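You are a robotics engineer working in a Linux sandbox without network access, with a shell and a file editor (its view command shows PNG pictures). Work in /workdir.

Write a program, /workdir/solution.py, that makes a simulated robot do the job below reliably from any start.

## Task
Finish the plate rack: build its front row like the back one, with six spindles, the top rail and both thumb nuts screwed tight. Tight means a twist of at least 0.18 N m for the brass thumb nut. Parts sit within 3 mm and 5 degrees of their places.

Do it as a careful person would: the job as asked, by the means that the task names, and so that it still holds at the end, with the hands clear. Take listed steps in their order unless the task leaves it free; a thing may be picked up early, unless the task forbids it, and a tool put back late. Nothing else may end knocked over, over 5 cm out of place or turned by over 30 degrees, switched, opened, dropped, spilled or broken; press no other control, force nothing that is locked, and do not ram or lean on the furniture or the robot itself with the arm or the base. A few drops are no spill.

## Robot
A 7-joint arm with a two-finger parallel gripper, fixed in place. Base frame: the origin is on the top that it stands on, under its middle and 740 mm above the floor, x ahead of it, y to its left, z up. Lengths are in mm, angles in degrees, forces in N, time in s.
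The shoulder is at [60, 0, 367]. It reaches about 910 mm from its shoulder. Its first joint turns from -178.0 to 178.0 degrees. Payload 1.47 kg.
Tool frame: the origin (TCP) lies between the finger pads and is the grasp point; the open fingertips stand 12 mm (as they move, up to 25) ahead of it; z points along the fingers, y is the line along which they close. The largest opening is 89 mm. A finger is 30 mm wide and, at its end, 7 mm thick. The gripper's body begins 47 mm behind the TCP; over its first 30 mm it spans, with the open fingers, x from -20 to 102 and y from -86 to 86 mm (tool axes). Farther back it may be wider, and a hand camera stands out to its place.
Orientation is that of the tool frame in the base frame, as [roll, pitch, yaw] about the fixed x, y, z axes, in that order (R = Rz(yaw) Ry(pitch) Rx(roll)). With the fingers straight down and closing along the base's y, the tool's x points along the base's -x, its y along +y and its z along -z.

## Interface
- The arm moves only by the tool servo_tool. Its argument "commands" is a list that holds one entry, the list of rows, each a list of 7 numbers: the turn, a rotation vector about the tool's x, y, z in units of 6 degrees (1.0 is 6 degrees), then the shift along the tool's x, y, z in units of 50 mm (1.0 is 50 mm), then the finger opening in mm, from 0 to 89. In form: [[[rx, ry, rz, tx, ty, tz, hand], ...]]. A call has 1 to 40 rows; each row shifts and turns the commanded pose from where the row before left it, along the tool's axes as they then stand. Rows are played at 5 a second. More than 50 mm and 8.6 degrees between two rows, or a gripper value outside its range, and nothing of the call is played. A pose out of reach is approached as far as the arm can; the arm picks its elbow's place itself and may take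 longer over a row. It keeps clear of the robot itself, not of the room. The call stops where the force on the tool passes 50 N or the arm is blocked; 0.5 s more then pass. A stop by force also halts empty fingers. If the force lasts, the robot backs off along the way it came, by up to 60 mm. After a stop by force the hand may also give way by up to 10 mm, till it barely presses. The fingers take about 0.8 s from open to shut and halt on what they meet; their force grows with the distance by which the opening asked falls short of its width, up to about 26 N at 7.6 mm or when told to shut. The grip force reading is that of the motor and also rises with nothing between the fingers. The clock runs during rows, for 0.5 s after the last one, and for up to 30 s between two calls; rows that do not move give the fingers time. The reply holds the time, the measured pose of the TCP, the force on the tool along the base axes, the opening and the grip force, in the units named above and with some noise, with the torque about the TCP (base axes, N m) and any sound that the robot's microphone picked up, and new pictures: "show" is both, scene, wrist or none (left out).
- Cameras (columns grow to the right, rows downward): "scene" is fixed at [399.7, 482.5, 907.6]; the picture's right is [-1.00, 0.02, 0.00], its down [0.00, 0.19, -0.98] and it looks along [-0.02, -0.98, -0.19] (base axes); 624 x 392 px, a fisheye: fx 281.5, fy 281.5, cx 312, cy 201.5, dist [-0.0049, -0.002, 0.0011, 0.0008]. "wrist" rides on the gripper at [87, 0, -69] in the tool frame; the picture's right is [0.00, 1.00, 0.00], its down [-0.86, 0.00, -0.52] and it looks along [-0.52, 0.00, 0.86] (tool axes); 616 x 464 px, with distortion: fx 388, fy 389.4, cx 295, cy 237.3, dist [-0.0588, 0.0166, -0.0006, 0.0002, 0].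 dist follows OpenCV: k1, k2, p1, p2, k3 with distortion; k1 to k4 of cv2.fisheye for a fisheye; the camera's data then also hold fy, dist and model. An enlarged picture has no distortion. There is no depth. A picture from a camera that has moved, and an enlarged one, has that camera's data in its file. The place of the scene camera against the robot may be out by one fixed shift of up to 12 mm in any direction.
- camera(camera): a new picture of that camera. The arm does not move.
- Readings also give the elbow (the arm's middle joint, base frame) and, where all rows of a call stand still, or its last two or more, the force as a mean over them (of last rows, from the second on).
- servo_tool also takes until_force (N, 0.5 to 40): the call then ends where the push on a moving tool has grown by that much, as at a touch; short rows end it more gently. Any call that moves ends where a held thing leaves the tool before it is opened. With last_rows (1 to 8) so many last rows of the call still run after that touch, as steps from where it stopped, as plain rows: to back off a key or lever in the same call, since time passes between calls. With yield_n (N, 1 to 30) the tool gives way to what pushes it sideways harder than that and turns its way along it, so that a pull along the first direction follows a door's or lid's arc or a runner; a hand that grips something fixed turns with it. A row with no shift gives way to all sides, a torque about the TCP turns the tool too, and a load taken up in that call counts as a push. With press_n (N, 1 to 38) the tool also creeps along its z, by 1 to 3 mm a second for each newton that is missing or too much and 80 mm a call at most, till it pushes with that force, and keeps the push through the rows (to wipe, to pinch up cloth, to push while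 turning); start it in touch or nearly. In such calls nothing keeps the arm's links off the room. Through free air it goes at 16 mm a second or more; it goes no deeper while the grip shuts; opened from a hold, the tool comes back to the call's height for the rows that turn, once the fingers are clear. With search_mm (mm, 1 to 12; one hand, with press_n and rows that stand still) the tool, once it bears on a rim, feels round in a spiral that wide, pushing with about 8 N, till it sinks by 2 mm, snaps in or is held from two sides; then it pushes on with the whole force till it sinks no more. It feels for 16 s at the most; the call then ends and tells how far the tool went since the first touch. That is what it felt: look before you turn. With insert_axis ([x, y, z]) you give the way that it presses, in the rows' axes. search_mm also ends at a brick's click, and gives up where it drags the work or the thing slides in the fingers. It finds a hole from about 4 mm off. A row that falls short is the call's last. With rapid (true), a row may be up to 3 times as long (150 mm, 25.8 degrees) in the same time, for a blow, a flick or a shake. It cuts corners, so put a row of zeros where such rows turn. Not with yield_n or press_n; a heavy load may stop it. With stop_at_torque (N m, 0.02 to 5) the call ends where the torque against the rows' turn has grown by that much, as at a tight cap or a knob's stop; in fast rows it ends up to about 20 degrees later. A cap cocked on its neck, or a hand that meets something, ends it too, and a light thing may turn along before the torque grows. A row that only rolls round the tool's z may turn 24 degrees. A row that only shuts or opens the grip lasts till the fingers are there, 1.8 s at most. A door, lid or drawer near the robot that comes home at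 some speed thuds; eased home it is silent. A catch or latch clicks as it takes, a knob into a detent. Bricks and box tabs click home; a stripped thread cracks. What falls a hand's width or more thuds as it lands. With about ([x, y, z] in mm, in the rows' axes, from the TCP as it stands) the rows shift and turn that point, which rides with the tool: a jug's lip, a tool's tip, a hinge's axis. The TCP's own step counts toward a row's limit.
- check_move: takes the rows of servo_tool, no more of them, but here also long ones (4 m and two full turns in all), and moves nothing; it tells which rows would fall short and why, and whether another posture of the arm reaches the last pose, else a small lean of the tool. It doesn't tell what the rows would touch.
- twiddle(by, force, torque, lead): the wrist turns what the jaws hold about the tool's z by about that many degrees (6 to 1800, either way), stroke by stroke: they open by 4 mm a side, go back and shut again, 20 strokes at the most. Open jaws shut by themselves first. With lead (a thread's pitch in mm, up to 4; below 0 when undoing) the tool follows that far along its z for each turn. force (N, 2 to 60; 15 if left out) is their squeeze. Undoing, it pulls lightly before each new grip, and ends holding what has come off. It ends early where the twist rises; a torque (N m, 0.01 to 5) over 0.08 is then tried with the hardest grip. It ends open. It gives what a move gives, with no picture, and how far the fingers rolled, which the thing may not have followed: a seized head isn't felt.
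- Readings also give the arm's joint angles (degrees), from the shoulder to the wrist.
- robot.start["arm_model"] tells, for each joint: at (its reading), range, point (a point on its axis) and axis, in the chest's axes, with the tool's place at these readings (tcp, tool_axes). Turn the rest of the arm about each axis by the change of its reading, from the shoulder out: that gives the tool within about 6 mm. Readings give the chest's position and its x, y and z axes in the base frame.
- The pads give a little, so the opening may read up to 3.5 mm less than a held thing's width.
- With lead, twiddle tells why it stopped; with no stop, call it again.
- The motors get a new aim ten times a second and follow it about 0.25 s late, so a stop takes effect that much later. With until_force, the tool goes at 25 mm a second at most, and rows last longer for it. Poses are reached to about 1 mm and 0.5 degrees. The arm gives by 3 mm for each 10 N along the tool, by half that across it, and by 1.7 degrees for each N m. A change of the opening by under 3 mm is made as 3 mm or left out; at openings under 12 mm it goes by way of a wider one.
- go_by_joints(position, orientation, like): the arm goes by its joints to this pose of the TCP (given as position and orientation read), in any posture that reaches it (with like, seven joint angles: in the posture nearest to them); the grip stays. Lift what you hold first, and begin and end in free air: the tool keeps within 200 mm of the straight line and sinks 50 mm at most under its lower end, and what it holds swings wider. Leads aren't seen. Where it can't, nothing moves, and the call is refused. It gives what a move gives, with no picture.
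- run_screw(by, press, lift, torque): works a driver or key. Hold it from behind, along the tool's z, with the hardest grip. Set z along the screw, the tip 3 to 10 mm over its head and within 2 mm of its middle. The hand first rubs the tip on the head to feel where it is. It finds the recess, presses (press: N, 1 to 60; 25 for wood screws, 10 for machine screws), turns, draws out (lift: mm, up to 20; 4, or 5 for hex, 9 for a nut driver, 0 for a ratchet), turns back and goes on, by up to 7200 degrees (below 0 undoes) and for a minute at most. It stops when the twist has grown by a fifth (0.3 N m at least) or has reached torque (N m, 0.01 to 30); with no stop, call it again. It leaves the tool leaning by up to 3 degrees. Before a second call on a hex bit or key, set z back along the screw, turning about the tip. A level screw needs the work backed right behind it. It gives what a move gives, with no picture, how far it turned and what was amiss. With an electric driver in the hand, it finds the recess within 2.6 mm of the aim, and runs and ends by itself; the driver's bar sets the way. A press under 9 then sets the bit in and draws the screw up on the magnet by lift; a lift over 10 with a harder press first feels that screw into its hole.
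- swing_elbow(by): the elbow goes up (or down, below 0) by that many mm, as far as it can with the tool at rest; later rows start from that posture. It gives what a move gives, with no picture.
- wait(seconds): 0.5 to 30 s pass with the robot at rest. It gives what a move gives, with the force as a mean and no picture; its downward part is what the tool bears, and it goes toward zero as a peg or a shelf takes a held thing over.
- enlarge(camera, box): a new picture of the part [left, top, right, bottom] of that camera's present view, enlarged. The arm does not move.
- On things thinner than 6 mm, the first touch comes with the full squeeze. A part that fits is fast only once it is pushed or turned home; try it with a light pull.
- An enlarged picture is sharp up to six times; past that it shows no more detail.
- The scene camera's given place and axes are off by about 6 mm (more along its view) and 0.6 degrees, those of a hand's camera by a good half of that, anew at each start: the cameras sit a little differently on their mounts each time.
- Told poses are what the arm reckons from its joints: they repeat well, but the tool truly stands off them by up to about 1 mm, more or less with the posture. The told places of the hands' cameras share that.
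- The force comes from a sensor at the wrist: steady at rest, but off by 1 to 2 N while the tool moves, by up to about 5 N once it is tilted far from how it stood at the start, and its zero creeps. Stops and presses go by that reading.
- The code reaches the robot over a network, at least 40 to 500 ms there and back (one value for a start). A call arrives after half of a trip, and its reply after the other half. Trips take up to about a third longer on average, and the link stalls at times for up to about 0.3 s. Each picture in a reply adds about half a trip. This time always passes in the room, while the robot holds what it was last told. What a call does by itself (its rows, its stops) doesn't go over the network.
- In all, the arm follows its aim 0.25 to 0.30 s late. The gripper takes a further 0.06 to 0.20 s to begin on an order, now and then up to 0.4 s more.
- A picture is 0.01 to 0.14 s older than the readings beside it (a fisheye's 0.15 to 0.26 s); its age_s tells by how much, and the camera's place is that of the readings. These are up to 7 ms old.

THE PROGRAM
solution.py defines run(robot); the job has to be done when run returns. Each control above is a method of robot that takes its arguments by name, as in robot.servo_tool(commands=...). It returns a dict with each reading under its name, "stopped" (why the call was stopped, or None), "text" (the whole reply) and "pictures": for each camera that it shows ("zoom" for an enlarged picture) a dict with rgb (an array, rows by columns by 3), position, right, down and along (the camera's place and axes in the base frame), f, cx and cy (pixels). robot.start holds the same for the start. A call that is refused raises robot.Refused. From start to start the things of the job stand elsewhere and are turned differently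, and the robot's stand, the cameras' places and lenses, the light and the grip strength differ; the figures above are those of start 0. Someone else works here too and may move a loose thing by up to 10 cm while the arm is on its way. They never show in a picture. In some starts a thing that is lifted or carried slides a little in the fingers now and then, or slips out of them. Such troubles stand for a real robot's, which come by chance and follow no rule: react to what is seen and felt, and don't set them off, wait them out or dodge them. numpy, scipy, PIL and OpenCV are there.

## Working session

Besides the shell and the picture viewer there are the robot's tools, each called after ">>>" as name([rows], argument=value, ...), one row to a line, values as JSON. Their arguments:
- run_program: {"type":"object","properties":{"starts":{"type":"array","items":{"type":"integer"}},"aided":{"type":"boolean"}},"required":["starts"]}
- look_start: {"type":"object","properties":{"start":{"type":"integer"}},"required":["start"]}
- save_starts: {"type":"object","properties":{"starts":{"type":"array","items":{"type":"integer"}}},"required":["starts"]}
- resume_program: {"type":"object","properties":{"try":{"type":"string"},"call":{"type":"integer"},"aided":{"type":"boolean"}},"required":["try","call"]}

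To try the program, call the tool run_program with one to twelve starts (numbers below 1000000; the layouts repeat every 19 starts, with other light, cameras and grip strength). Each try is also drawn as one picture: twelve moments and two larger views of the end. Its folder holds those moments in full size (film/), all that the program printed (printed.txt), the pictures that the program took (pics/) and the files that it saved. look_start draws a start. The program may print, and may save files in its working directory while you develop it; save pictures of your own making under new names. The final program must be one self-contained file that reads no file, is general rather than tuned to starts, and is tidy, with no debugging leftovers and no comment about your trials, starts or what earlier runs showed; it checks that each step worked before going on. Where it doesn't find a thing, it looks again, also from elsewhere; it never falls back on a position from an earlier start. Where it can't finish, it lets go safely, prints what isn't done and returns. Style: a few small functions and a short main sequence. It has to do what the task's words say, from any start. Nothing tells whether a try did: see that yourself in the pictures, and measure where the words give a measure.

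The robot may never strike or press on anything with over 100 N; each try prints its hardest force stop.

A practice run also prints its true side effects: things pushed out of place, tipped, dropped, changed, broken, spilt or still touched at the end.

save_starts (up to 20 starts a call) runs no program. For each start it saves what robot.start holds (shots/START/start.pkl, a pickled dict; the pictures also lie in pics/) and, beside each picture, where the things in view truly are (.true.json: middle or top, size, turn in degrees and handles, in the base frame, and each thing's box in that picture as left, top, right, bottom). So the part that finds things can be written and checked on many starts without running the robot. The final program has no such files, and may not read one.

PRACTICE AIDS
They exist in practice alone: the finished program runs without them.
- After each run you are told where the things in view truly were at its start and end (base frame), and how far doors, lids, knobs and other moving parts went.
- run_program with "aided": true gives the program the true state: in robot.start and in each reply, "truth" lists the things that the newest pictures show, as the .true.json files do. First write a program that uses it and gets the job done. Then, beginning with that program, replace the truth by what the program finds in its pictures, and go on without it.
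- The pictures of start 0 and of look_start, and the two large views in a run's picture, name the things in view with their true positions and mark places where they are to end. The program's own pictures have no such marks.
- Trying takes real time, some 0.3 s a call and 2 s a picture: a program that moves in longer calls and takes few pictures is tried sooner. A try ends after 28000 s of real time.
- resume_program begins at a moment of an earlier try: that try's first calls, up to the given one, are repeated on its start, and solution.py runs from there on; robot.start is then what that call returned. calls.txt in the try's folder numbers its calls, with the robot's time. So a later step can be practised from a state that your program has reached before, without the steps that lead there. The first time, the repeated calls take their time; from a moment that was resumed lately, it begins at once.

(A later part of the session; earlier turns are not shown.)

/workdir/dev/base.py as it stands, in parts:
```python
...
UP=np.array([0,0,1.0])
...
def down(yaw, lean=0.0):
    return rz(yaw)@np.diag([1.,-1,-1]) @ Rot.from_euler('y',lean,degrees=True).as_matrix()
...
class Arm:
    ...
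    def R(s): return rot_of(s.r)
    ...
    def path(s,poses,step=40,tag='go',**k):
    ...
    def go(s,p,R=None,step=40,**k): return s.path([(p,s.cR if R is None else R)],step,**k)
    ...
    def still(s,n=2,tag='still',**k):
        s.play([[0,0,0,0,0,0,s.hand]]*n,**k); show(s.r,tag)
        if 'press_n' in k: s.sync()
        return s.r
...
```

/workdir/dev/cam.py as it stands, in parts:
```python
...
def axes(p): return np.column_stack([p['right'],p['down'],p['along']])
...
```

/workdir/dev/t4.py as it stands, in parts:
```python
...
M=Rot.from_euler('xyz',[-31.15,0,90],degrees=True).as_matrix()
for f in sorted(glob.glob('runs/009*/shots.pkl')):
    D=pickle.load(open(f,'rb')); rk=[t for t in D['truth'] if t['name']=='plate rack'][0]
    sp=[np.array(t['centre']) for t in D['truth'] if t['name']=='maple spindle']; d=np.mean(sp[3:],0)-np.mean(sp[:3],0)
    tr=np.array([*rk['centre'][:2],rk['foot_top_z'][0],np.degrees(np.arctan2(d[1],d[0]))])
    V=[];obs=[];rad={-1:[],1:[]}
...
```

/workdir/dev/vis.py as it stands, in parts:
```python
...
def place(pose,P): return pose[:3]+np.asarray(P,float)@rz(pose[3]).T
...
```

View /workdir/pics/m.png

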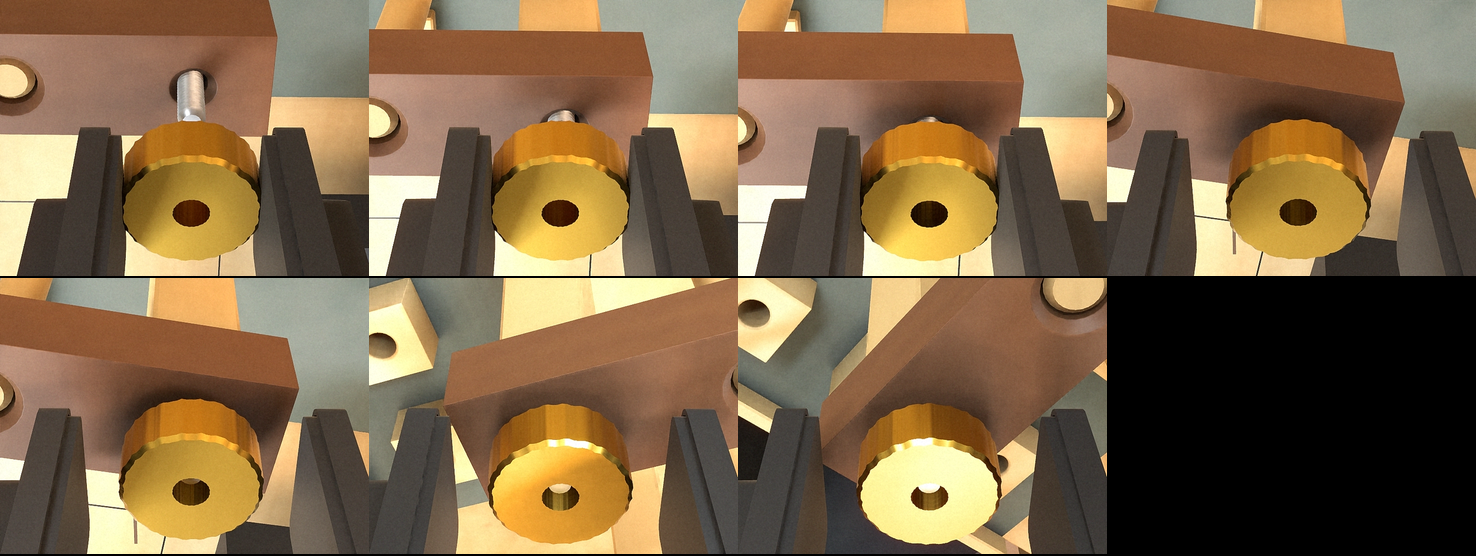

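```bash
cd /workdir; sed -n '153,158p' runs/010_start6/calls.txt; sed -n '8,14p' runs/005_start6/calls.txt; cat dev/base.py > solution.py; cat >> solution.py <<'EOF'
def run(robot):
    a=Arm(robot); a.hand=0
    nut=lambda: [(t['centre'],t['yaw'],t['tilt']) for t in a.r.get('truth',[]) if 'nut' in t['name'] or t['name']=='plate rack']
    S=np.array([290.6,259.1,0])
    for d in ((2,0),(0,2),(-2,-2),(3.5,0),(0,-3.5),(1,1)):
        a.go(S+[*d,244],down(0)); a.go(S+[*d,225],step=0.7,until_force=3,tag=f'stud {d}')
        a.still(press_n=8,search_mm=4,tag='search',show='wrist'); print(nut())
        a.go(a.cp+UP*10,step=3)
EOF
```

```text
153 264.4 s servo_tool
154 265.7 s servo_tool
155 266.2 s enlarge
156 267.5 s servo_tool
157 270.2 s servo_tool
158 271.6 s servo_tool
8 14.3 s camera
9 16.5 s servo_tool
10 18.5 s servo_tool
11 18.9 s camera
12 21.2 s servo_tool
13 23.1 s servo_tool
14 24.6 s servo_tool
```

>>> resume_program(try="runs/010_start6", call=154, aided=true)

```text
start 6: the program ran to its end; ended at 336 s after 24 calls; force stops 0; side effects: plate nut2 is still touched; picture: runs/011_start6/film.png
truly, at the start (base frame, mm): plate rack middle [351.0, 406.0, 111.0], turned -90.0 degrees; maple spindle middle [277.0, 646.0, 100.0], turned -90.0 degrees; maple spindle middle [347.0, 646.0, 100.0], turned -90.0 degrees; maple spindle middle [417.0, 646.0, 100.0], turned -90.0 degrees; maple spindle middle [274.0, 166.0, 100.0], turned -90.0 degrees; maple spindle middle [344.0, 166.0, 100.0], turned -90.0 degrees; maple spindle middle [414.0, 166.0, 100.0], turned -90.0 degrees; walnut top rail middle [196.0, 407.0, 33.0], turned -90.0 degrees; brass thumb nut middle [202.0, 647.0, 22.0], turned -90.0 degrees; brass thumb nut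 middle [199.0, 167.0, 22.0], turned -90.0 degrees; plate rack kit board middle [316.0, 406.0, 19.0], turned -90.0 degrees
truly, at the end (base frame, mm): plate rack middle [350.0, 406.0, 111.0], turned -91.0 degrees; maple spindle middle [290.0, 469.0, 104.0], turned -90.0 degrees; maple spindle middle [417.0, 645.0, 100.0], turned -90.0 degrees; maple spindle middle [288.0, 301.0, 104.0], turned -96.0 degrees; maple spindle middle [289.0, 343.0, 104.0], turned -78.0 degrees; maple spindle middle [289.0, 385.0, 104.0], turned -90.0 degrees; walnut top rail middle [289.0, 406.0, 183.0], turned -91.0 degrees; brass thumb nut middle [288.0, 259.0, 216.0], turned -90.0 degrees; plate rack kit board middle [316.0, 406.0, 19.0], turned -90.0 degrees
1] op 25.2 27.8 stopped in row 2: it sank and bears agai {'the tool went since ': '[1.5, 1.3, -6.7]'}
[([351.0, 405.0, 111.0], -90.0, 0), ([291.0, 405.0, 183.0], -90.0, 0), ([290.0, 259.0, 206.0], -90.0, 0)]
go [290.3 258.5 239.1] 300.3 [290.1, 258.4, 238.7] [-179.6, 0.1, 0.0] F [0.7, -0.4, -1.0] [0.06, 0.12, -0.02] op 25.2 27.4  
go [294.1 259.1 244. ] 301.5 [293.7, 258.6, 243.7] [-179.6, 0.1, 0.0] F [0.7, -0.5, -1.0] [0.08, 0.12, -0.02] op 25.2 27.5  
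stud (3.5, 0) [294.1 259.1 225. ] 305.1 [293.9, 259.0, 235.9] [-179.6, 0.1, 0.0] F [0.8, -0.2, 0.0] [0.06, 0.14, -0.02] op 25.2 27.7 stopped in row 13: the force on the tool 
search 310.3 [290.0, 258.6, 228.6] [-179.9, 0.0, 0.1] F [0.8, -0.5, 0.4] [0.1, 0.1, -0.02] op 25.2 27.9 stopped in row 2: it sank and bears agai {'the tool went since ': '[-4.0, -0.5, -7.0]'}
[([350.0, 405.0, 111.0], -90.0, 0), ([290.0, 405.0, 183.0], -90.0, 0), ([290.0, 259.0, 206.0], -90.0, 0)]
go [290.  258.6 238.6] 312.2 [289.9, 258.6, 239.0] [-179.9, 0.0, 0.1] F [0.6, -0.5, -0.7] [0.08, 0.1, -0.01] op 25.2 27.6  
go [290.6 255.6 244. ] 313.4 [290.2, 255.3, 244.0] [-179.9, 0.0, 0.2] F [0.9, -0.5, -0.7] [0.07, 0.14, -0.02] op 25.2 28.3  
stud (0, -3.5) [290.6 255.6 225. ] 317.4 [290.4, 256.1, 235.7] [-179.9, 0.0, 0.1] F [0.8, -0.5, 0.0] [0.09, 0.12, -0.02] op 25.2 27.7 stopped in row 15: the force on the tool 
search 322.5 [288.9, 258.5, 228.8] [-179.9, -0.1, 0.2] F [1.0, -0.2, 0.2] [0.14, 0.09, -0.01] op 25.2 27.2 stopped in row 2: it sank and bears agai {'the tool went since ': '[-1.7, 2.6, -6.8]'}
[([350.0, 405.0, 111.0], -90.0, 0), ([290.0, 405.0, 183.0], -91.0, 0), ([289.0, 259.0, 206.0], -90.0, 0)]
go [288.9 258.5 238.8] 324.6 [288.8, 258.4, 238.8] [-179.9, 0.0, 0.1] F [0.6, -0.3, -0.6] [0.07, 0.11, -0.02] op 25.2 27.3  
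go [291.6 260.1 244. ] 325.7 [292.0, 259.9, 243.6] [-179.9, 0.0, 0.1] F [0.6, -0.6, -0.8] [0.1, 0.1, -0.01] op 25.2 28.2  
stud (1, 1) [291.6 260.1 225. ] 329.6 [291.5, 260.1, 235.5] [-179.9, 0.0, 0.1] F [0.8, -0.3, 0.4] [0.05, 0.13, -0.01] op 25.2 27.9 stopped in row 15: the force on the tool 
search 334.3 [288.1, 259.4, 228.5] [179.8, 0.2, 0.1] F [0.8, -0.7, 0.4] [0.13, 0.12, -0.03] op 25.2 28.3 stopped in row 2: it sank and bears agai {'the tool went since ': '[-3.4, -1.1, -7.0]'}
[([350.0, 405.0, 111.0], -91.0, 0), ([290.0, 406.0, 183.0], -91.0, 0), ([288.0, 259.0, 206.0], -90.0, 0)]
go [288.1 259.4 238.5] 336.2 [288.5, 259.5, 238.6] [179.8, 0.2, 0.2] F [0.9, -0.3, -1.0] [0.04, 0.15, -0.02] op 25.2 27.8
```

```bash
cd /workdir; d=$(ls -d runs/*/ | tail -1); grep -vE "^(go|swing|   J)" $d/printed.txt | head -9 | cut -c1-300
cat dev/base.py > solution.py; cat >> solution.py <<'EOF'
def run(robot):
    a=Arm(robot); a.hand=0
    nut=lambda: [(t['centre'],t['yaw'],t['tilt']) for t in a.r.get('truth',[]) if ('spindle' in t['name'] and abs(t['centre'][1]-511)<30) or t['name']=='plate rack']
    S=np.array([291.2,511.3,0])
    for d in ((1.5,0),(0,2),(-2,-2),(3.5,0),(0,-3.5),(3,3)):
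        a.go(S+[*d,206],down(0)); a.go(S+[*d,176],step=1,until_force=4,tag=f'hole {d}')
        a.still(press_n=8,search_mm=5,tag='search',show='wrist'); print(nut(),a.r['stopped'])
        a.go(a.cp+UP*22,step=3)
EOF
```

```text
stud (2, 0) [292.6 259.1 225. ] 270.7 [293.1, 259.8, 236.1] [179.8, -0.2, 0.1] F [0.7, -0.3, 0.4] [0.05, 0.12, -0.02] op 25.2 27.8 stopped in row 15: the force on the tool 
search 276.4 [290.0, 259.4, 228.9] [179.5, 0.2, 0.0] F [1.0, -0.6, 0.5] [0.09, 0.13, -0.02] op 25.2 27.9 stopped in row 2: it sank and bears agai {'the tool went since ': '[-3.0, -0.4, -7.0]'}
[([351.0, 406.0, 111.0], -90.0, 0), ([291.0, 406.0, 183.0], -90.0, 0), ([290.0, 259.0, 206.0], -90.0, 0)]
stud (0, 2) [290.6 261.1 225. ] 283.4 [290.8, 261.5, 235.8] [179.9, 0.0, -0.1] F [0.1, -1.2, 0.0] [0.02, 0.1, -0.02] op 25.2 27.7 stopped in row 14: the force on the tool 
search 287.0 [290.5, 259.6, 228.7] [179.6, 0.0, 0.0] F [0.9, -0.4, 0.4] [0.06, 0.14, -0.02] op 25.2 28.0 stopped in row 2: it sank and bears agai {'the tool went since ': '[-0.5, -1.6, -6.6]'}
[([351.0, 406.0, 111.0], -90.0, 0), ([291.0, 406.0, 183.0], -90.0, 0), ([290.0, 259.0, 206.0], -90.0, 0)]
stud (-2, -2) [288.6 257.1 225. ] 294.0 [288.7, 257.1, 235.5] [-180.0, -0.2, -0.1] F [0.9, -0.5, 1.0] [0.07, 0.15, -0.01] op 25.2 28.3 stopped in row 15: the force on the tool 
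search 298.3 [290.3, 258.5, 229.1] [-179.7, 0.1, 0.0] F [1.2, 0.8, 0.0] [-0.02, 0.15, -0.01] op 25.2 27.8 stopped in row 2: it sank and bears agai {'the tool went since ': '[1.5, 1.3, -6.7]'}
[([351.0, 405.0, 111.0], -90.0, 0), ([291.0, 405.0, 183.0], -90.0, 0), ([290.0, 259.0, 206.0], -90.0, 0)]
```

>>> resume_program(try="runs/005_start6", call=14, aided=true)

```text
start 6: the program ran to its end; ended at 178 s after 24 calls; force stops 0; side effects: plate spindle1 is still touched; picture: runs/012_start6/film.png
truly, at the start (base frame, mm): plate rack middle [351.0, 406.0, 111.0], turned -90.0 degrees; maple spindle middle [277.0, 646.0, 100.0], turned -90.0 degrees; maple spindle middle [347.0, 646.0, 100.0], turned -90.0 degrees; maple spindle middle [417.0, 646.0, 100.0], turned -90.0 degrees; maple spindle middle [274.0, 166.0, 100.0], turned -90.0 degrees; maple spindle middle [344.0, 166.0, 100.0], turned -90.0 degrees; maple spindle middle [414.0, 166.0, 100.0], turned -90.0 degrees; walnut top rail middle [196.0, 407.0, 33.0], turned -90.0 degrees; brass thumb nut middle [202.0, 647.0, 22.0], turned -90.0 degrees; brass thumb nut middle [199.0, 167.0, 22.0], turned -90.0 degrees; plate rack kit board middle [316.0, 406.0, 19.0], turned -90.0 degrees
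truly, at the end (base frame, mm): plate rack middle [351.0, 406.0, 111.0], turned -90.0 degrees; maple spindle middle [294.0, 509.0, 136.0], turned -74.0 degrees; maple spindle middle [347.0, 646.0, 100.0], turned -90.0 degrees; maple spindle middle [417.0, 645.0, 100.0], turned -90.0 degrees; maple spindle middle [275.0, 166.0, 100.0], turned -90.0 degrees; maple spindle middle [345.0, 166.0, 100.0], turned -90.0 degrees; maple spindle middle [415.0, 166.0, 100.0], turned -90.0 degrees; walnut top rail middle [196.0, 406.0, 33.0], turned -90.0 degrees; brass thumb nut middle [202.0, 646.0, 22.0], turned -90.0 degrees; brass thumb nut middle [200.0, 166.0, 22.0], turned -90.0 degrees; plate rack kit board middle [316.0, 406.0, 19.0], turned -90.0 degrees; cup hinge middle [570.0, 785.0, 22.0], turned -95.0 degrees
 28.2  
hole (-2, -2) [289.2 509.3 176. ] 81.5 [288.5, 508.7, 197.7] [-179.9, -0.1, -0.2] F [0.2, -0.5, 0.9] [0.01, 0.06, -0.02] op 12.0 27.8 stopped in row 11: the force on the tool 
search 99.1 [283.5, 509.2, 195.4] [-179.7, -0.2, 0.3] F [-0.9, -1.1, 8.5] [-0.19, -0.04, -0.02] op 12.0 28.0  {'the tool went since ': '[-5.2, -0.4, -1.9]'}
[([351.0, 406.0, 111.0], -90.0, 0), ([288.0, 509.0, 121.0], -74.0, 7)] None
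go [283.5 509.2 217.4] 101.8 [282.4, 507.4, 211.8] [-179.6, -0.3, 0.3] F [-0.1, -0.1, -0.4] [0.02, -0.01, -0.01] op 12.0 28.2  
go [294.7 511.3 206. ] 103.0 [294.7, 511.3, 205.6] [179.9, 0.0, -0.2] F [-0.3, -0.2, -0.2] [0.05, -0.03, -0.01] op 12.0 28.1  
hole (3.5, 0) [294.7 511.3 176. ] 106.6 [294.7, 511.4, 196.1] [179.8, 0.1, -0.2] F [0.0, -0.5, 0.9] [0.06, 0.02, -0.01] op 12.0 27.9 stopped in row 13: the force on the tool 
search 124.2 [294.7, 506.7, 194.5] [-179.0, -0.1, 0.6] F [0.4, 2.3, 6.3] [0.41, -0.1, 0.02] op 12.0 27.9  {'the tool went since ': '[-0.2, -5.2, -1.4]'}
[([351.0, 406.0, 111.0], -90.0, 0), ([299.0, 509.0, 122.0], -73.0, 8)] None
go [294.7 506.7 216.5] 126.9 [293.7, 503.5, 209.7] [179.8, 0.2, 0.3] F [-0.2, -0.3, -0.5] [0.05, -0.02, -0.01] op 12.0 28.1  
go [291.2 507.8 206. ] 128.1 [291.9, 507.8, 205.7] [179.8, 0.2, 0.3] F [0.2, -0.4, -0.2] [0.06, 0.04, -0.01] op 12.0 28.0  
hole (0, -3.5) [291.2 507.8 176. ] 132.1 [292.0, 507.7, 194.6] [179.8, 0.2, -0.2] F [0.1, -0.4, 1.0] [0.02, 0.06, -0.01] op 12.0 27.4 stopped in row 16: the force on the tool 
search 149.7 [294.5, 504.5, 193.4] [-179.0, -0.6, 0.2] F [0.7, 1.2, 7.1] [0.29, -0.07, 0.0] op 12.0 28.1  {'the tool went since ': '[2.4, -4.2, -1.1]'}
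[([351.0, 406.0, 111.0], -90.0, 0), ([298.0, 506.0, 122.0], -71.0, 7)] None
go [294.5 504.5 215.4] 152.5 [293.4, 501.0, 209.5] [179.9, 0.0, 0.2] F [0.1, -0.1, 0.4] [0.03, 0.03, -0.01] op 12.0 28.3  
go [294.2 514.3 206. ] 153.6 [294.2, 514.9, 205.9] [179.9, 0.0, 0.2] F [0.3, -0.2, -0.4] [0.06, 0.05, -0.02] op 12.0 28.1  
hole (3, 3) [294.2 514.3 176. ] 158.0 [293.9, 515.2, 193.6] [179.9, 0.1, 0.2] F [0.1, -0.5, 0.8] [0.07, 0.04, 0.0] op 12.0 28.4 stopped in row 17: the force on the tool 
search 175.5 [289.8, 511.1, 191.6] [-179.2, -0.1, 0.8] F [-0.1, 0.4, 8.2] [0.18, 0.07, 0.0] op 12.0 27.3  {'the tool went since ': '[-4.0, -3.8, -1.8]'}
[([351.0, 406.0, 111.0], -90.0, 0), ([294.0, 513.0, 121.0], -74.0, 9)] None
go [289.8 511.1 213.6] 178.2 [289.3, 508.4, 206.4] [179.9, 0.0, 0.9] F [0.5, -0.1, -0.2] [0.03, 0.08, -0.02] op 12.0 28.1
```

```bash
cd /workdir; d=$(ls -d runs/*/ | tail -1); grep -vE "^(go|swing|   J)" $d/printed.txt | head -9 | cut -c1-260
```

```text
hole (1.5, 0) [292.7 511.3 176. ] 32.3 [292.5, 511.8, 182.7] [180.0, 0.1, -0.1] F [0.0, -0.6, 0.6] [0.0, 0.04, 0.0] op 12.0 27.8 stopped in row 28: the force on the tool 
search 49.8 [287.9, 514.3, 181.3] [179.6, -0.2, -0.2] F [0.3, -3.3, 8.2] [-0.32, -0.04, 0.0] op 12.0 27.9  {'the tool went since ': '[-4.5, 1.9, -1.5]'}
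[([351.0, 406.0, 111.0], -90.0, 0), ([289.0, 513.0, 104.0], -78.0, 2)] None
hole (0, 2) [291.2 513.3 176. ] 56.8 [291.7, 513.3, 199.1] [180.0, 0.0, -0.2] F [-0.1, -0.1, 0.8] [0.03, -0.02, -0.01] op 11.6 27.8 stopped in row 10: the force on the tool 
search 74.3 [287.3, 515.9, 197.7] [179.7, 0.1, -0.2] F [-1.2, -2.4, 8.3] [-0.25, 0.11, -0.02] op 12.0 27.7  {'the tool went since ': '[-4.5, 2.3, -1.7]'}
[([350.0, 406.0, 111.0], -90.0, 0), ([290.0, 515.0, 122.0], -76.0, 5)] None
hole (-2, -2) [289.2 509.3 176. ] 81.5 [288.5, 508.7, 197.7] [-179.9, -0.1, -0.2] F [0.2, -0.5, 0.9] [0.01, 0.06, -0.02] op 12.0 27.8 stopped in row 11: the force on the tool 
search 99.1 [283.5, 509.2, 195.4] [-179.7, -0.2, 0.3] F [-0.9, -1.1, 8.5] [-0.19, -0.04, -0.02] op 12.0 28.0  {'the tool went since ': '[-5.2, -0.4, -1.9]'}
[([351.0, 406.0, 111.0], -90.0, 0), ([288.0, 509.0, 121.0], -74.0, 7)] None
```

```bash
mkdir -p /workdir/src; cd /workdir; cat > src/a_head.py <<'EOF'
"""Finish the plate rack: six spindles, the top rail and two thumb nuts.

Everything is found with the hand camera. The rack's holes and dowel ends locate the rack and
calibrate that camera. Each part is measured just before it is taken and again in the fingers
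just before it is fitted. Poses are 4 x 4 matrices in the base frame; mm and degrees throughout.
"""
from itertools import product

import cv2
import numpy as np
from scipy import ndimage
from scipy.optimize import least_squares
from scipy.spatial import cKDTree
from scipy.spatial.transform import Rotation

# The kit. The rack's frame has x along the rows, y towards the finished row, z up from the mat.
ROW = np.arange(-105.0, 106.0, 42.0)
FRONT, BACK, POST = -60.0, 60.0, 147.0
BASE_TOP, HOLE_FLOOR, RAIL_TOP, STUD_TIP = 22.0, 4.0, 178.0, 191.0
HOLES = np.array([[x, FRONT, BASE_TOP - 0.5] for x in ROW])
DOWELS = np.array([[x, BACK, RAIL_TOP] for x in ROW])
SPINDLE_LENGTH, HOLDER_TOP, RAIL_REST = 172.0, 24.0, 28.0
NUT_HEIGHT, NUT_LEAD_IN, THREAD_PITCH, TIGHT_TORQUE = 16.0, 7.0, 1.0, 0.27
CLEAR = 245.0  # height of the TCP at which the empty hand passes over the whole kit

# The robot.
SHOULDER = np.array([60.0, 0.0, 367.0])
UPPER_ARM, FOREARM, FOREARM_KINK, WRIST_OFFSET, HAND_LENGTH = 297.7, 351.2, 12.75, 76.0, 247.0
FINGERTIP = 25.2
CAMERA_TILT = 31.0
UP = np.array([0.0, 0.0, 1.0])


class Trouble(Exception):
    """A step did not work as it should."""


# ---------------------------------------------------------------- geometry

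def pose(position=(0, 0, 0), turn=(0, 0, 0)):
    """A pose from a position and a rotation vector."""
    T = np.eye(4)
    T[:3, :3] = Rotation.from_rotvec(np.radians(turn)).as_matrix()
    T[:3, 3] = position
    return T


def upright(position, yaw):
    return pose(position, (0, 0, yaw))


def pointing_down(position, yaw, lean=0.0):
    """A tool pose with its x towards yaw and the fingers swung that way by lean."""
    return upright(position, yaw) @ pose(turn=(180, 0, 0)) @ pose(turn=(0, lean, 0))


def raised(T, height):
    return pose(UP * height) @ T


def backed(T, distance):
    return T @ pose((0, 0, -distance))


def inverse(T):
    return np.linalg.inv(T)


def apply(T, points):
    return np.asarray(points, float) @ T[:3, :3].T + T[:3, 3]


def turn_of(T):
    return np.degrees(Rotation.from_matrix(T[:3, :3]).as_rotvec())


def heading(vector):
    return np.degrees(np.arctan2(vector[1], vector[0]))


def bearing(point):
    return heading(point - SHOULDER)


def radius(point):
    return np.hypot(*(point - SHOULDER)[:2])


def polar(distance, angle, z):
    return apply(upright((*SHOULDER[:2], z), angle), (distance, 0, 0))


def wrapped(angle):
    return (angle + 180) % 360 - 180


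def unit(vector):
    return vector / np.maximum(np.linalg.norm(vector, axis=-1, keepdims=True), 1e-9)


EOF
cat > src/b_vision.py <<'EOF'
# ---------------------------------------------------------------- pictures

class View:
    """A picture of the hand camera, with the camera's corrected pose."""

    def __init__(self, picture, told, correction):
        self.rgb = picture["rgb"].astype(np.float32)
        self.light = np.log(self.rgb @ np.float32([0.5, 0.4, 0.1]) + 12)
        self.warmth = np.log((self.rgb[..., 0] + 12) / (self.rgb[..., 2] + 12))
        self.focal = np.array([picture["f"], picture.get("fy", picture["f"])])
        self.centre = np.array([picture["cx"], picture["cy"]])
        self.dist = np.array(picture.get("dist", np.zeros(5)), float)
        self.told = told
        self.pose = told @ correction

    @property
    def eye(self):
        return self.pose[:3, 3]

    def project(self, points):
        local = (np.asarray(points, float) - self.eye) @ self.pose[:3, :3]
        x, y = np.moveaxis(np.clip(local[..., :2] / np.maximum(local[..., 2:], 1e-3), -2, 2), -1, 0)
        k1, k2, p1, p2, k3 = self.dist
        r2 = x * x + y * y
        gain = 1 + r2 * (k1 + r2 * (k2 + r2 * k3))
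        bent = np.stack([x * gain + 2 * p1 * x * y + p2 * (r2 + 2 * x * x),
                         y * gain + 2 * p2 * x * y + p1 * (r2 + 2 * y * y)], -1)
        return bent * self.focal + self.centre

    def rays(self, pixels):
        bent = (np.reshape(pixels, (-1, 1, 2)) - self.centre) / self.focal
        flat = cv2.undistortPoints(bent, np.eye(3), self.dist).reshape(-1, 2)
        return np.column_stack([flat, np.ones(len(flat))]) @ self.pose[:3, :3].T

    def at_height(self, pixels, z):
        rays = self.rays(pixels)
        return self.eye + rays * ((z - self.eye[2]) / np.minimum(rays[:, 2:], -0.01))

    def scale(self, points):
        """Pixels for each mm at these points."""
        return self.focal[0] / np.maximum((points - self.eye) @ self.pose[:3, 2], 1.0)

    def contains(self, pixels, margin=2):
        return np.all((pixels > margin) & (pixels < np.array(self.light.shape[::-1]) - 1 - margin), -1)

    def sample(self, layer, points):
        return read(layer, self.project(points))


def read(layer, pixels):
    """The values of an image at a two-dimensional array of pixels."""
    return cv2.remap(layer, pixels.astype(np.float32), None, cv2.INTER_LINEAR,
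                     borderMode=cv2.BORDER_REPLICATE)


def grid(xs, ys, z=0.0):
    x, y = np.meshgrid(xs, ys)
    return np.stack([x, y, np.full(x.shape, float(z))], -1)


def peaks(score, spacing, floor):
    """The indices of the local maxima of an array, best first."""
    found = np.argwhere((score == ndimage.maximum_filter(score, spacing)) & (score > floor))
    return found[np.argsort(-score[tuple(found.T)])]


def stand_out(layer, inside, around):
    """How much higher a layer is under one mask than under another, at each place."""
    return cv2.filter2D(layer, -1, np.float32(inside / inside.sum() - around / around.sum()))


# ---------------------------------------------------------------- round marks: holes and dowel ends

def blobs(view, sign):
    """Pixels and radii of the dark (sign -1) or light (sign 1) round spots in a picture."""
    sigmas = 2 * 1.3 ** np.arange(8)
    roundness = []
    for sigma in sigmas:
        smooth = cv2.GaussianBlur(-sign * view.light, (0, 0), sigma)
        xx, yy, xy = (cv2.Sobel(smooth, -1, *order) / 4 for order in ((2, 0), (0, 2), (1, 1)))
        roundness.append(sigma ** 2 * ((xx + yy) / 2 - np.hypot((xx - yy) / 2, xy)))
    found = peaks(np.array(roundness), (5, 7, 7), 0.05)[:120]
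    return found[:, :0:-1].astype(float), 1.41 * sigmas[found[:, 0]]


def level_rows(view, pixels, radii):
    """The two ends of every level row of six spots that has the spindles' spacing and size."""
    rays = view.rays(pixels)
    drop = np.maximum(-rays[:, 2], 0.05)
    spots, sizes = rays[:, :2] / drop[:, None], radii / view.focal[0] / drop
    a, b = np.triu_indices(len(spots), 1)
    depth = np.ptp(ROW) / np.maximum(np.linalg.norm(spots[a] - spots[b], axis=1), 1e-6)
    between = spots[a, None] + np.linspace(0.2, 0.8, 4)[:, None] * (spots[b] - spots[a])[:, None]
    misses = cKDTree(spots).query(between)[0] * depth[:, None]
    good = (((misses < 3).sum(1) >= 3) & (depth > 90) & (depth < 900)
            & (abs(sizes[a] * depth - 6.5) < 3.5) & (abs(sizes[b] * depth - 6.5) < 3.5))
    return [[view.eye + d * np.append(spots[k], -1) for k in (i, j)]
            for i, j, d in zip(a[good], b[good], depth[good])]


def spot_rack(view):
    """The likeliest pose of the rack in a picture, and how many of its twelve marks agree."""
    kinds = [(marks, *blobs(view, sign)) for marks, sign in ((HOLES, -1), (DOWELS, 1))]
    kinds = [kind for kind in kinds if len(kind[1]) >= 5]

    def agreement(rack):
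        total = 0.0
        for marks, pixels, _ in kinds:
            marks = apply(rack, marks)
            misses = cKDTree(view.at_height(pixels, marks[0, 2])).query(marks)[0]
            total += np.maximum(0, 1 - (misses / 12) ** 2).sum()
        return total

    guesses = [upright((a + b) / 2, heading(b - a) + flip) @ pose(-marks.mean(0))
               for marks, pixels, radii in kinds
               for a, b in level_rows(view, pixels, radii) for flip in (0, 180)]
    return max(((g, agreement(g)) for g in guesses), key=lambda g: g[1], default=(None, 0.0))


def find_disc(view, near, size, sign, reach):
    """The middle of a level dark or light disc of radius size within reach of a point, or None."""
    step = 0.5
    span = np.arange(-int((reach + 1.6 * size) / step), int((reach + 1.6 * size) / step) + 1) * step
    patch = grid(span, span)
    distance = np.linalg.norm(patch, axis=-1)
    score = stand_out(sign * view.sample(view.light, near + patch), distance < 0.9 * size,
                      (distance > 1.1 * size) & (distance < 1.45 * size))
    middle = near + patch.reshape(-1, 3)[np.argmax(np.where(distance <= reach, score, -9))]
    spokes, radii = circle(1.0, count=40)[0], np.linspace(0.55, 1.45, 37) * size
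    terms = np.column_stack([spokes[:, :2], np.ones(len(spokes))])
    for _ in range(2):
        profiles = sign * view.sample(view.light, middle + spokes[:, None] * radii[:, None])
        fall = -ndimage.gaussian_filter1d(profiles, 2, order=1, mode="nearest")
        steepest = np.maximum(fall - 0.6 * fall.max(1, keepdims=True), 1e-9)
        rim, weight = steepest @ radii / steepest.sum(1), np.ones(len(spokes))
        for _ in range(5):
            dx, dy, found_size = np.linalg.lstsq(terms * weight[:, None], rim * weight, rcond=None)[0]
            error = rim - terms @ (dx, dy, found_size)
            weight = 1 / np.hypot(1, error / 0.25)
        middle = middle + (dx, dy, 0)
    clear = (abs(error) < 0.7) & (profiles[:, :8].mean(1) - profiles[:, -8:].mean(1) > 0.2)
    whole = view.contains(view.project(middle + size * spokes)).all()
    return middle if whole and clear.mean() > 0.8 and abs(found_size / size - 1) < 0.2 else None


def rack_marks(view, rack, reach):
    """Pairs of a mark in the rack's frame and the point where the picture shows it."""
    pairs = [(mark, find_disc(view, apply(rack, mark), size, sign, reach))
             for marks, size, sign in ((HOLES, 6.0, -1), (DOWELS, 5.4, 1)) for mark in marks]
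    return [(mark, point) for mark, point in pairs if point is not None]


def calibrate(sightings, rack):
    """The camera's correction and the rack's pose that fit several views best, and the misfit."""
    def unpack(x):
        return pose(x[:3], x[3:6]), rack @ upright(x[6:9], x[9])

    def misfit(x):
        correction, placed = unpack(x)
        errors = [0.03 * x[:6]]
        for view, marks, pixels in sightings:
            view.pose = view.told @ correction
            points = apply(placed, marks)
            errors.append(((view.project(points) - pixels) / view.scale(points)[:, None]).ravel())
        return np.concatenate(errors)

    best = least_squares(misfit, np.zeros(10), loss="soft_l1", f_scale=0.3)
    return *unpack(best.x), np.median(abs(best.fun[6:]))


# ---------------------------------------------------------------- outlines of the parts
# An outline is a pair of arrays in the part's frame: points, and the directions along it there.

def circle(size, centre=(0, 0, 0), count=24, towards=0.0, arc=360.0):
    angles = np.radians(towards + arc * ((np.arange(count) + 0.5) / count - 0.5))
    spokes = np.column_stack([np.cos(angles), np.sin(angles), np.zeros(count)])
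    return centre + size * spokes, np.cross(UP, spokes)


def line(start, end, count):
    return np.linspace(start, end, count), np.tile(unit(np.subtract(end, start, dtype=float)), (count, 1))


def joined(*outlines):
    return tuple(np.concatenate(arrays) for arrays in zip(*outlines))


def flanks(eye, size, low, high, count):
    """The two edges of an upright cylinder as they are seen from eye."""
    side = size * unit(np.cross(UP, eye))
    return joined(*(line(s * side + UP * low, s * side + UP * high, count) for s in (-1, 1)))


def across(view, poses, outline):
    """The pixels of an outline at each of the poses, and steps of one mm across it there."""
    points, along = (np.einsum("pij,nj->pni", poses[:, :3, :3], array) for array in outline)
    points = points + poses[:, None, :3, 3]
    pixels = view.project(points)
    tangent = unit(view.project(points + 0.1 * along) - pixels)
    return pixels, tangent[..., ::-1] * (1, -1) * view.scale(points)[..., None]


def edge_support(view, poses, outline, width):
    """For each pose, from 0 to 1: how clearly the picture has edges within width of the outline."""
    pixels, steps = across(view, np.array(poses), outline)
    one, other = (read(view.rgb, pixels + side * width * steps) for side in (-1, 1))
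    contrast = np.linalg.norm(one - other, axis=-1) / ((one + other).mean(-1) + 40)
    return np.mean(contrast / (contrast + 0.15) * view.contains(pixels), -1)


def nearest_edges(view, T, outline, reach):
    """For each point of an outline: the pixel of the clearest edge nearby, the way across, a weight."""
    (pixels,), (steps,) = across(view, T[None], outline)
    offsets = np.linspace(-1.5 * reach, 1.5 * reach, 61)
    profiles = read(view.rgb, pixels[:, None] + steps[:, None] * offsets[:, None])
    blur = max(2.0, 0.6 / (np.median(np.linalg.norm(steps, axis=1)) * (offsets[1] - offsets[0])))
    slope = np.linalg.norm(ndimage.gaussian_filter1d(profiles, blur, 1, order=1, mode="nearest"), axis=-1)
    best = np.argmax(slope * np.exp(-0.5 * (offsets / reach) ** 2), 1)[:, None]
    height = np.take_along_axis(slope, best, 1)
    crest = np.maximum(slope - 0.7 * height, 1e-9) * (abs(np.arange(61) - best) <= 2 * blur)
    contrast = 2.5 * blur * height[:, 0] / (2 * profiles.mean((1, 2)) + 40)
    weight = contrast ** 2 / (contrast ** 2 + 0.06 ** 2) * view.contains(pixels)
    found = pixels + steps * (crest @ offsets / crest.sum(1))[:, None]
    return found, steps / np.sum(steps ** 2, 1, keepdims=True), weight


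def fit_outline(views, shape, guess, freedom, reach=1.5):
    """The pose near guess at which shape(eye) lies on the pictures' edges, and the share that does.

    freedom tells how far the part may be off along and about each of its own axes."""
    outlines = [shape(apply(inverse(guess), view.eye)) for view in views]
    x = np.zeros(6)

    def placed(x):
        return guess @ pose(*(x * freedom).reshape(2, 3))

    def gaps(x, edges):
        return np.concatenate([np.sum((view.project(apply(placed(x), outline[0])) - found) * way, 1)
                               for view, outline, (found, way, _) in zip(views, outlines, edges)])

    for within in (reach, 0.6 * reach, 0.4 * reach):
        edges = [nearest_edges(view, placed(x), outline, within) for view, outline in zip(views, outlines)]
        weight = np.concatenate([edge[2] for edge in edges])
        for _ in range(4):
            gap = gaps(x, edges)
            slopes = np.column_stack([(gaps(x + d, edges) - gap) / 0.01 for d in 0.01 * np.eye(6)])
            trust = weight / (1 + (gap / (0.3 * within)) ** 2) / 0.4 ** 2
            x = x - np.linalg.solve(slopes.T * trust @ slopes + np.eye(6), slopes.T * trust @ gap + x)
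    seen = sum(view.contains(view.project(apply(placed(x), o[0]))).sum() for view, o in zip(views, outlines))
    return placed(x), np.sum(weight * (abs(gaps(x, edges)) < 0.3 * reach)) / max(seen, 20)


EOF
cat > dev/old.py <<'EOF'
# helpers to view early recordings with the new code
import pickle,sys,glob
import numpy as np
def load(*names):
    g={}
    exec(''.join(open(f'/workdir/src/{n}').read() for n in names),g); return g
def mkview(g,shot,corr=np.eye(4)):
    from scipy.spatial.transform import Rotation as R
    p=shot['pic']; T=np.eye(4); T[:3,:3]=R.from_matrix(np.column_stack([p['right'],p['down'],p['along']])).as_matrix()
    Rt=T[:3,:3]@R.from_euler('xyz',[-31.15,0,90],degrees=True).as_matrix().T
    T[:3,3]=np.array(shot['r']['position'])+Rt@[87,0,-69.2]
    return g['View'](p,T,corr)
EOF
cat > dev/t5.py <<'EOF'
import sys; sys.path.insert(0,'dev')
from old import *
g=load('a_head.py','b_vision.py'); globals().update({k:v for k,v in g.items() if not k.startswith('__')})
np.set_printoptions(precision=2,suppress=True,linewidth=170)
out=[]
for f in sorted(glob.glob('runs/009*/shots.pkl')):
    D=pickle.load(open(f,'rb')); rk=[t for t in D['truth'] if t['name']=='plate rack'][0]
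    S=[]
    for s in D['shots'][1:]:
        v=mkview(g,s); rack,n=spot_rack(v); pr=rack_marks(v,rack,8)
        S.append((v,np.array([m for m,p in pr]),v.project([p for m,p in pr])))
    for sel in ([0,1,2,3,4,5,6,7],[0,1,6,7],[0,2,5],[1,2,5,6]):
        C,rack,mis=calibrate([S[i] for i in sel],rack)
        print(sel,C[:3,3],turn_of(C),rack[:3,3]-[*rk['centre'][:2],rk['foot_top_z'][0]],turn_of(rack)[2].round(2),round(mis,3))
    C,rack,mis=calibrate(S,rack); pickle.dump((C,rack),open(f.replace('shots','cal'),'wb'))
    v=S[0][0]
    out.append(v.sample(v.rgb,apply(rack,grid(np.arange(-320,320,.8),np.arange(140,-220,-.8),24))))
cv2.imwrite('pics/m.png',np.vstack([np.hstack(out[:2]),np.hstack(out[2:])])[...,::-1])
EOF
python3 dev/t5.py
```

```text
[0, 1, 2, 3, 4, 5, 6, 7] [ 1.67  2.38 -2.46] [ 0.07 -0.06  0.13] [ 0.04 -0.27  0.31] 89.78 0.085
[0, 1, 6, 7] [ 1.51  2.46 -2.25] [ 0.08 -0.03  0.12] [-0.01 -0.27  0.13] 89.78 0.067
[0, 2, 5] [ 1.63  2.11 -2.18] [ 0.06 -0.07  0.12] [ 0.07 -0.15 -0.08] 89.78 0.073
[1, 2, 5, 6] [ 1.73  2.37 -2.51] [ 0.06 -0.08  0.12] [ 0.07 -0.27  0.47] 89.77 0.067
[0, 1, 2, 3, 4, 5, 6, 7] [-0.19 -0.16 -3.07] [-0.43 -0.2   0.26] [-0.37  0.71  0.36] -133.58 0.092
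[0, 1, 6, 7] [-0.13 -0.27 -3.42] [-0.45 -0.21  0.49] [-0.31  0.7   0.81] -133.8 0.092
[0, 2, 5] [-0.48 -0.17 -2.98] [-0.42 -0.16  0.13] [-0.31  0.76  0.05] -133.43 0.063
[1, 2, 5, 6] [-0.02 -0.15 -3.17] [-0.44 -0.23  0.24] [-0.28  0.71  0.43] -133.56 0.074
[0, 1, 2, 3, 4, 5, 6, 7] [ 4.89 -3.96  4.78] [-0.02  0.01 -0.11] [ 0.46  0.37 -0.22] -89.2 0.161
[0, 1, 6, 7] [ 5.33 -3.98  4.51] [-0.03 -0.06  0.42] [0.21 0.97 0.13] -89.72 0.115
[0, 2, 5] [ 4.18 -3.87  4.71] [-0.01  0.12 -0.38] [ 0.5   0.17 -0.22] -88.87 0.086
[1, 2, 5, 6] [ 5.27 -3.75  4.77] [ 0.01 -0.05 -0.13] [ 0.43  0.31 -0.28] -89.18 0.161
[0, 1, 2, 3, 4, 5, 6, 7] [-0.57  4.48 -7.17] [-0.06  0.22 -0.02] [-0.07  0.37  0.23] -177.45 0.085
[0, 1, 6, 7] [-0.66  4.44 -7.13] [-0.07  0.24  0.09] [-0.07  0.35  0.17] -177.56 0.076
[0, 2, 5] [-1.03  4.49 -7.23] [-0.06  0.27 -0.18] [-0.08  0.33  0.21] -177.28 0.04
[1, 2, 5, 6] [-0.33  4.47 -7.17] [-0.07  0.18 -0.03] [-0.06  0.36  0.22] -177.45 0.066[ WARN:0@6.713] global loadsave.cpp:1063 imwrite_ Unsupported depth image for selected encoder is fallbacked to CV_8U.
```

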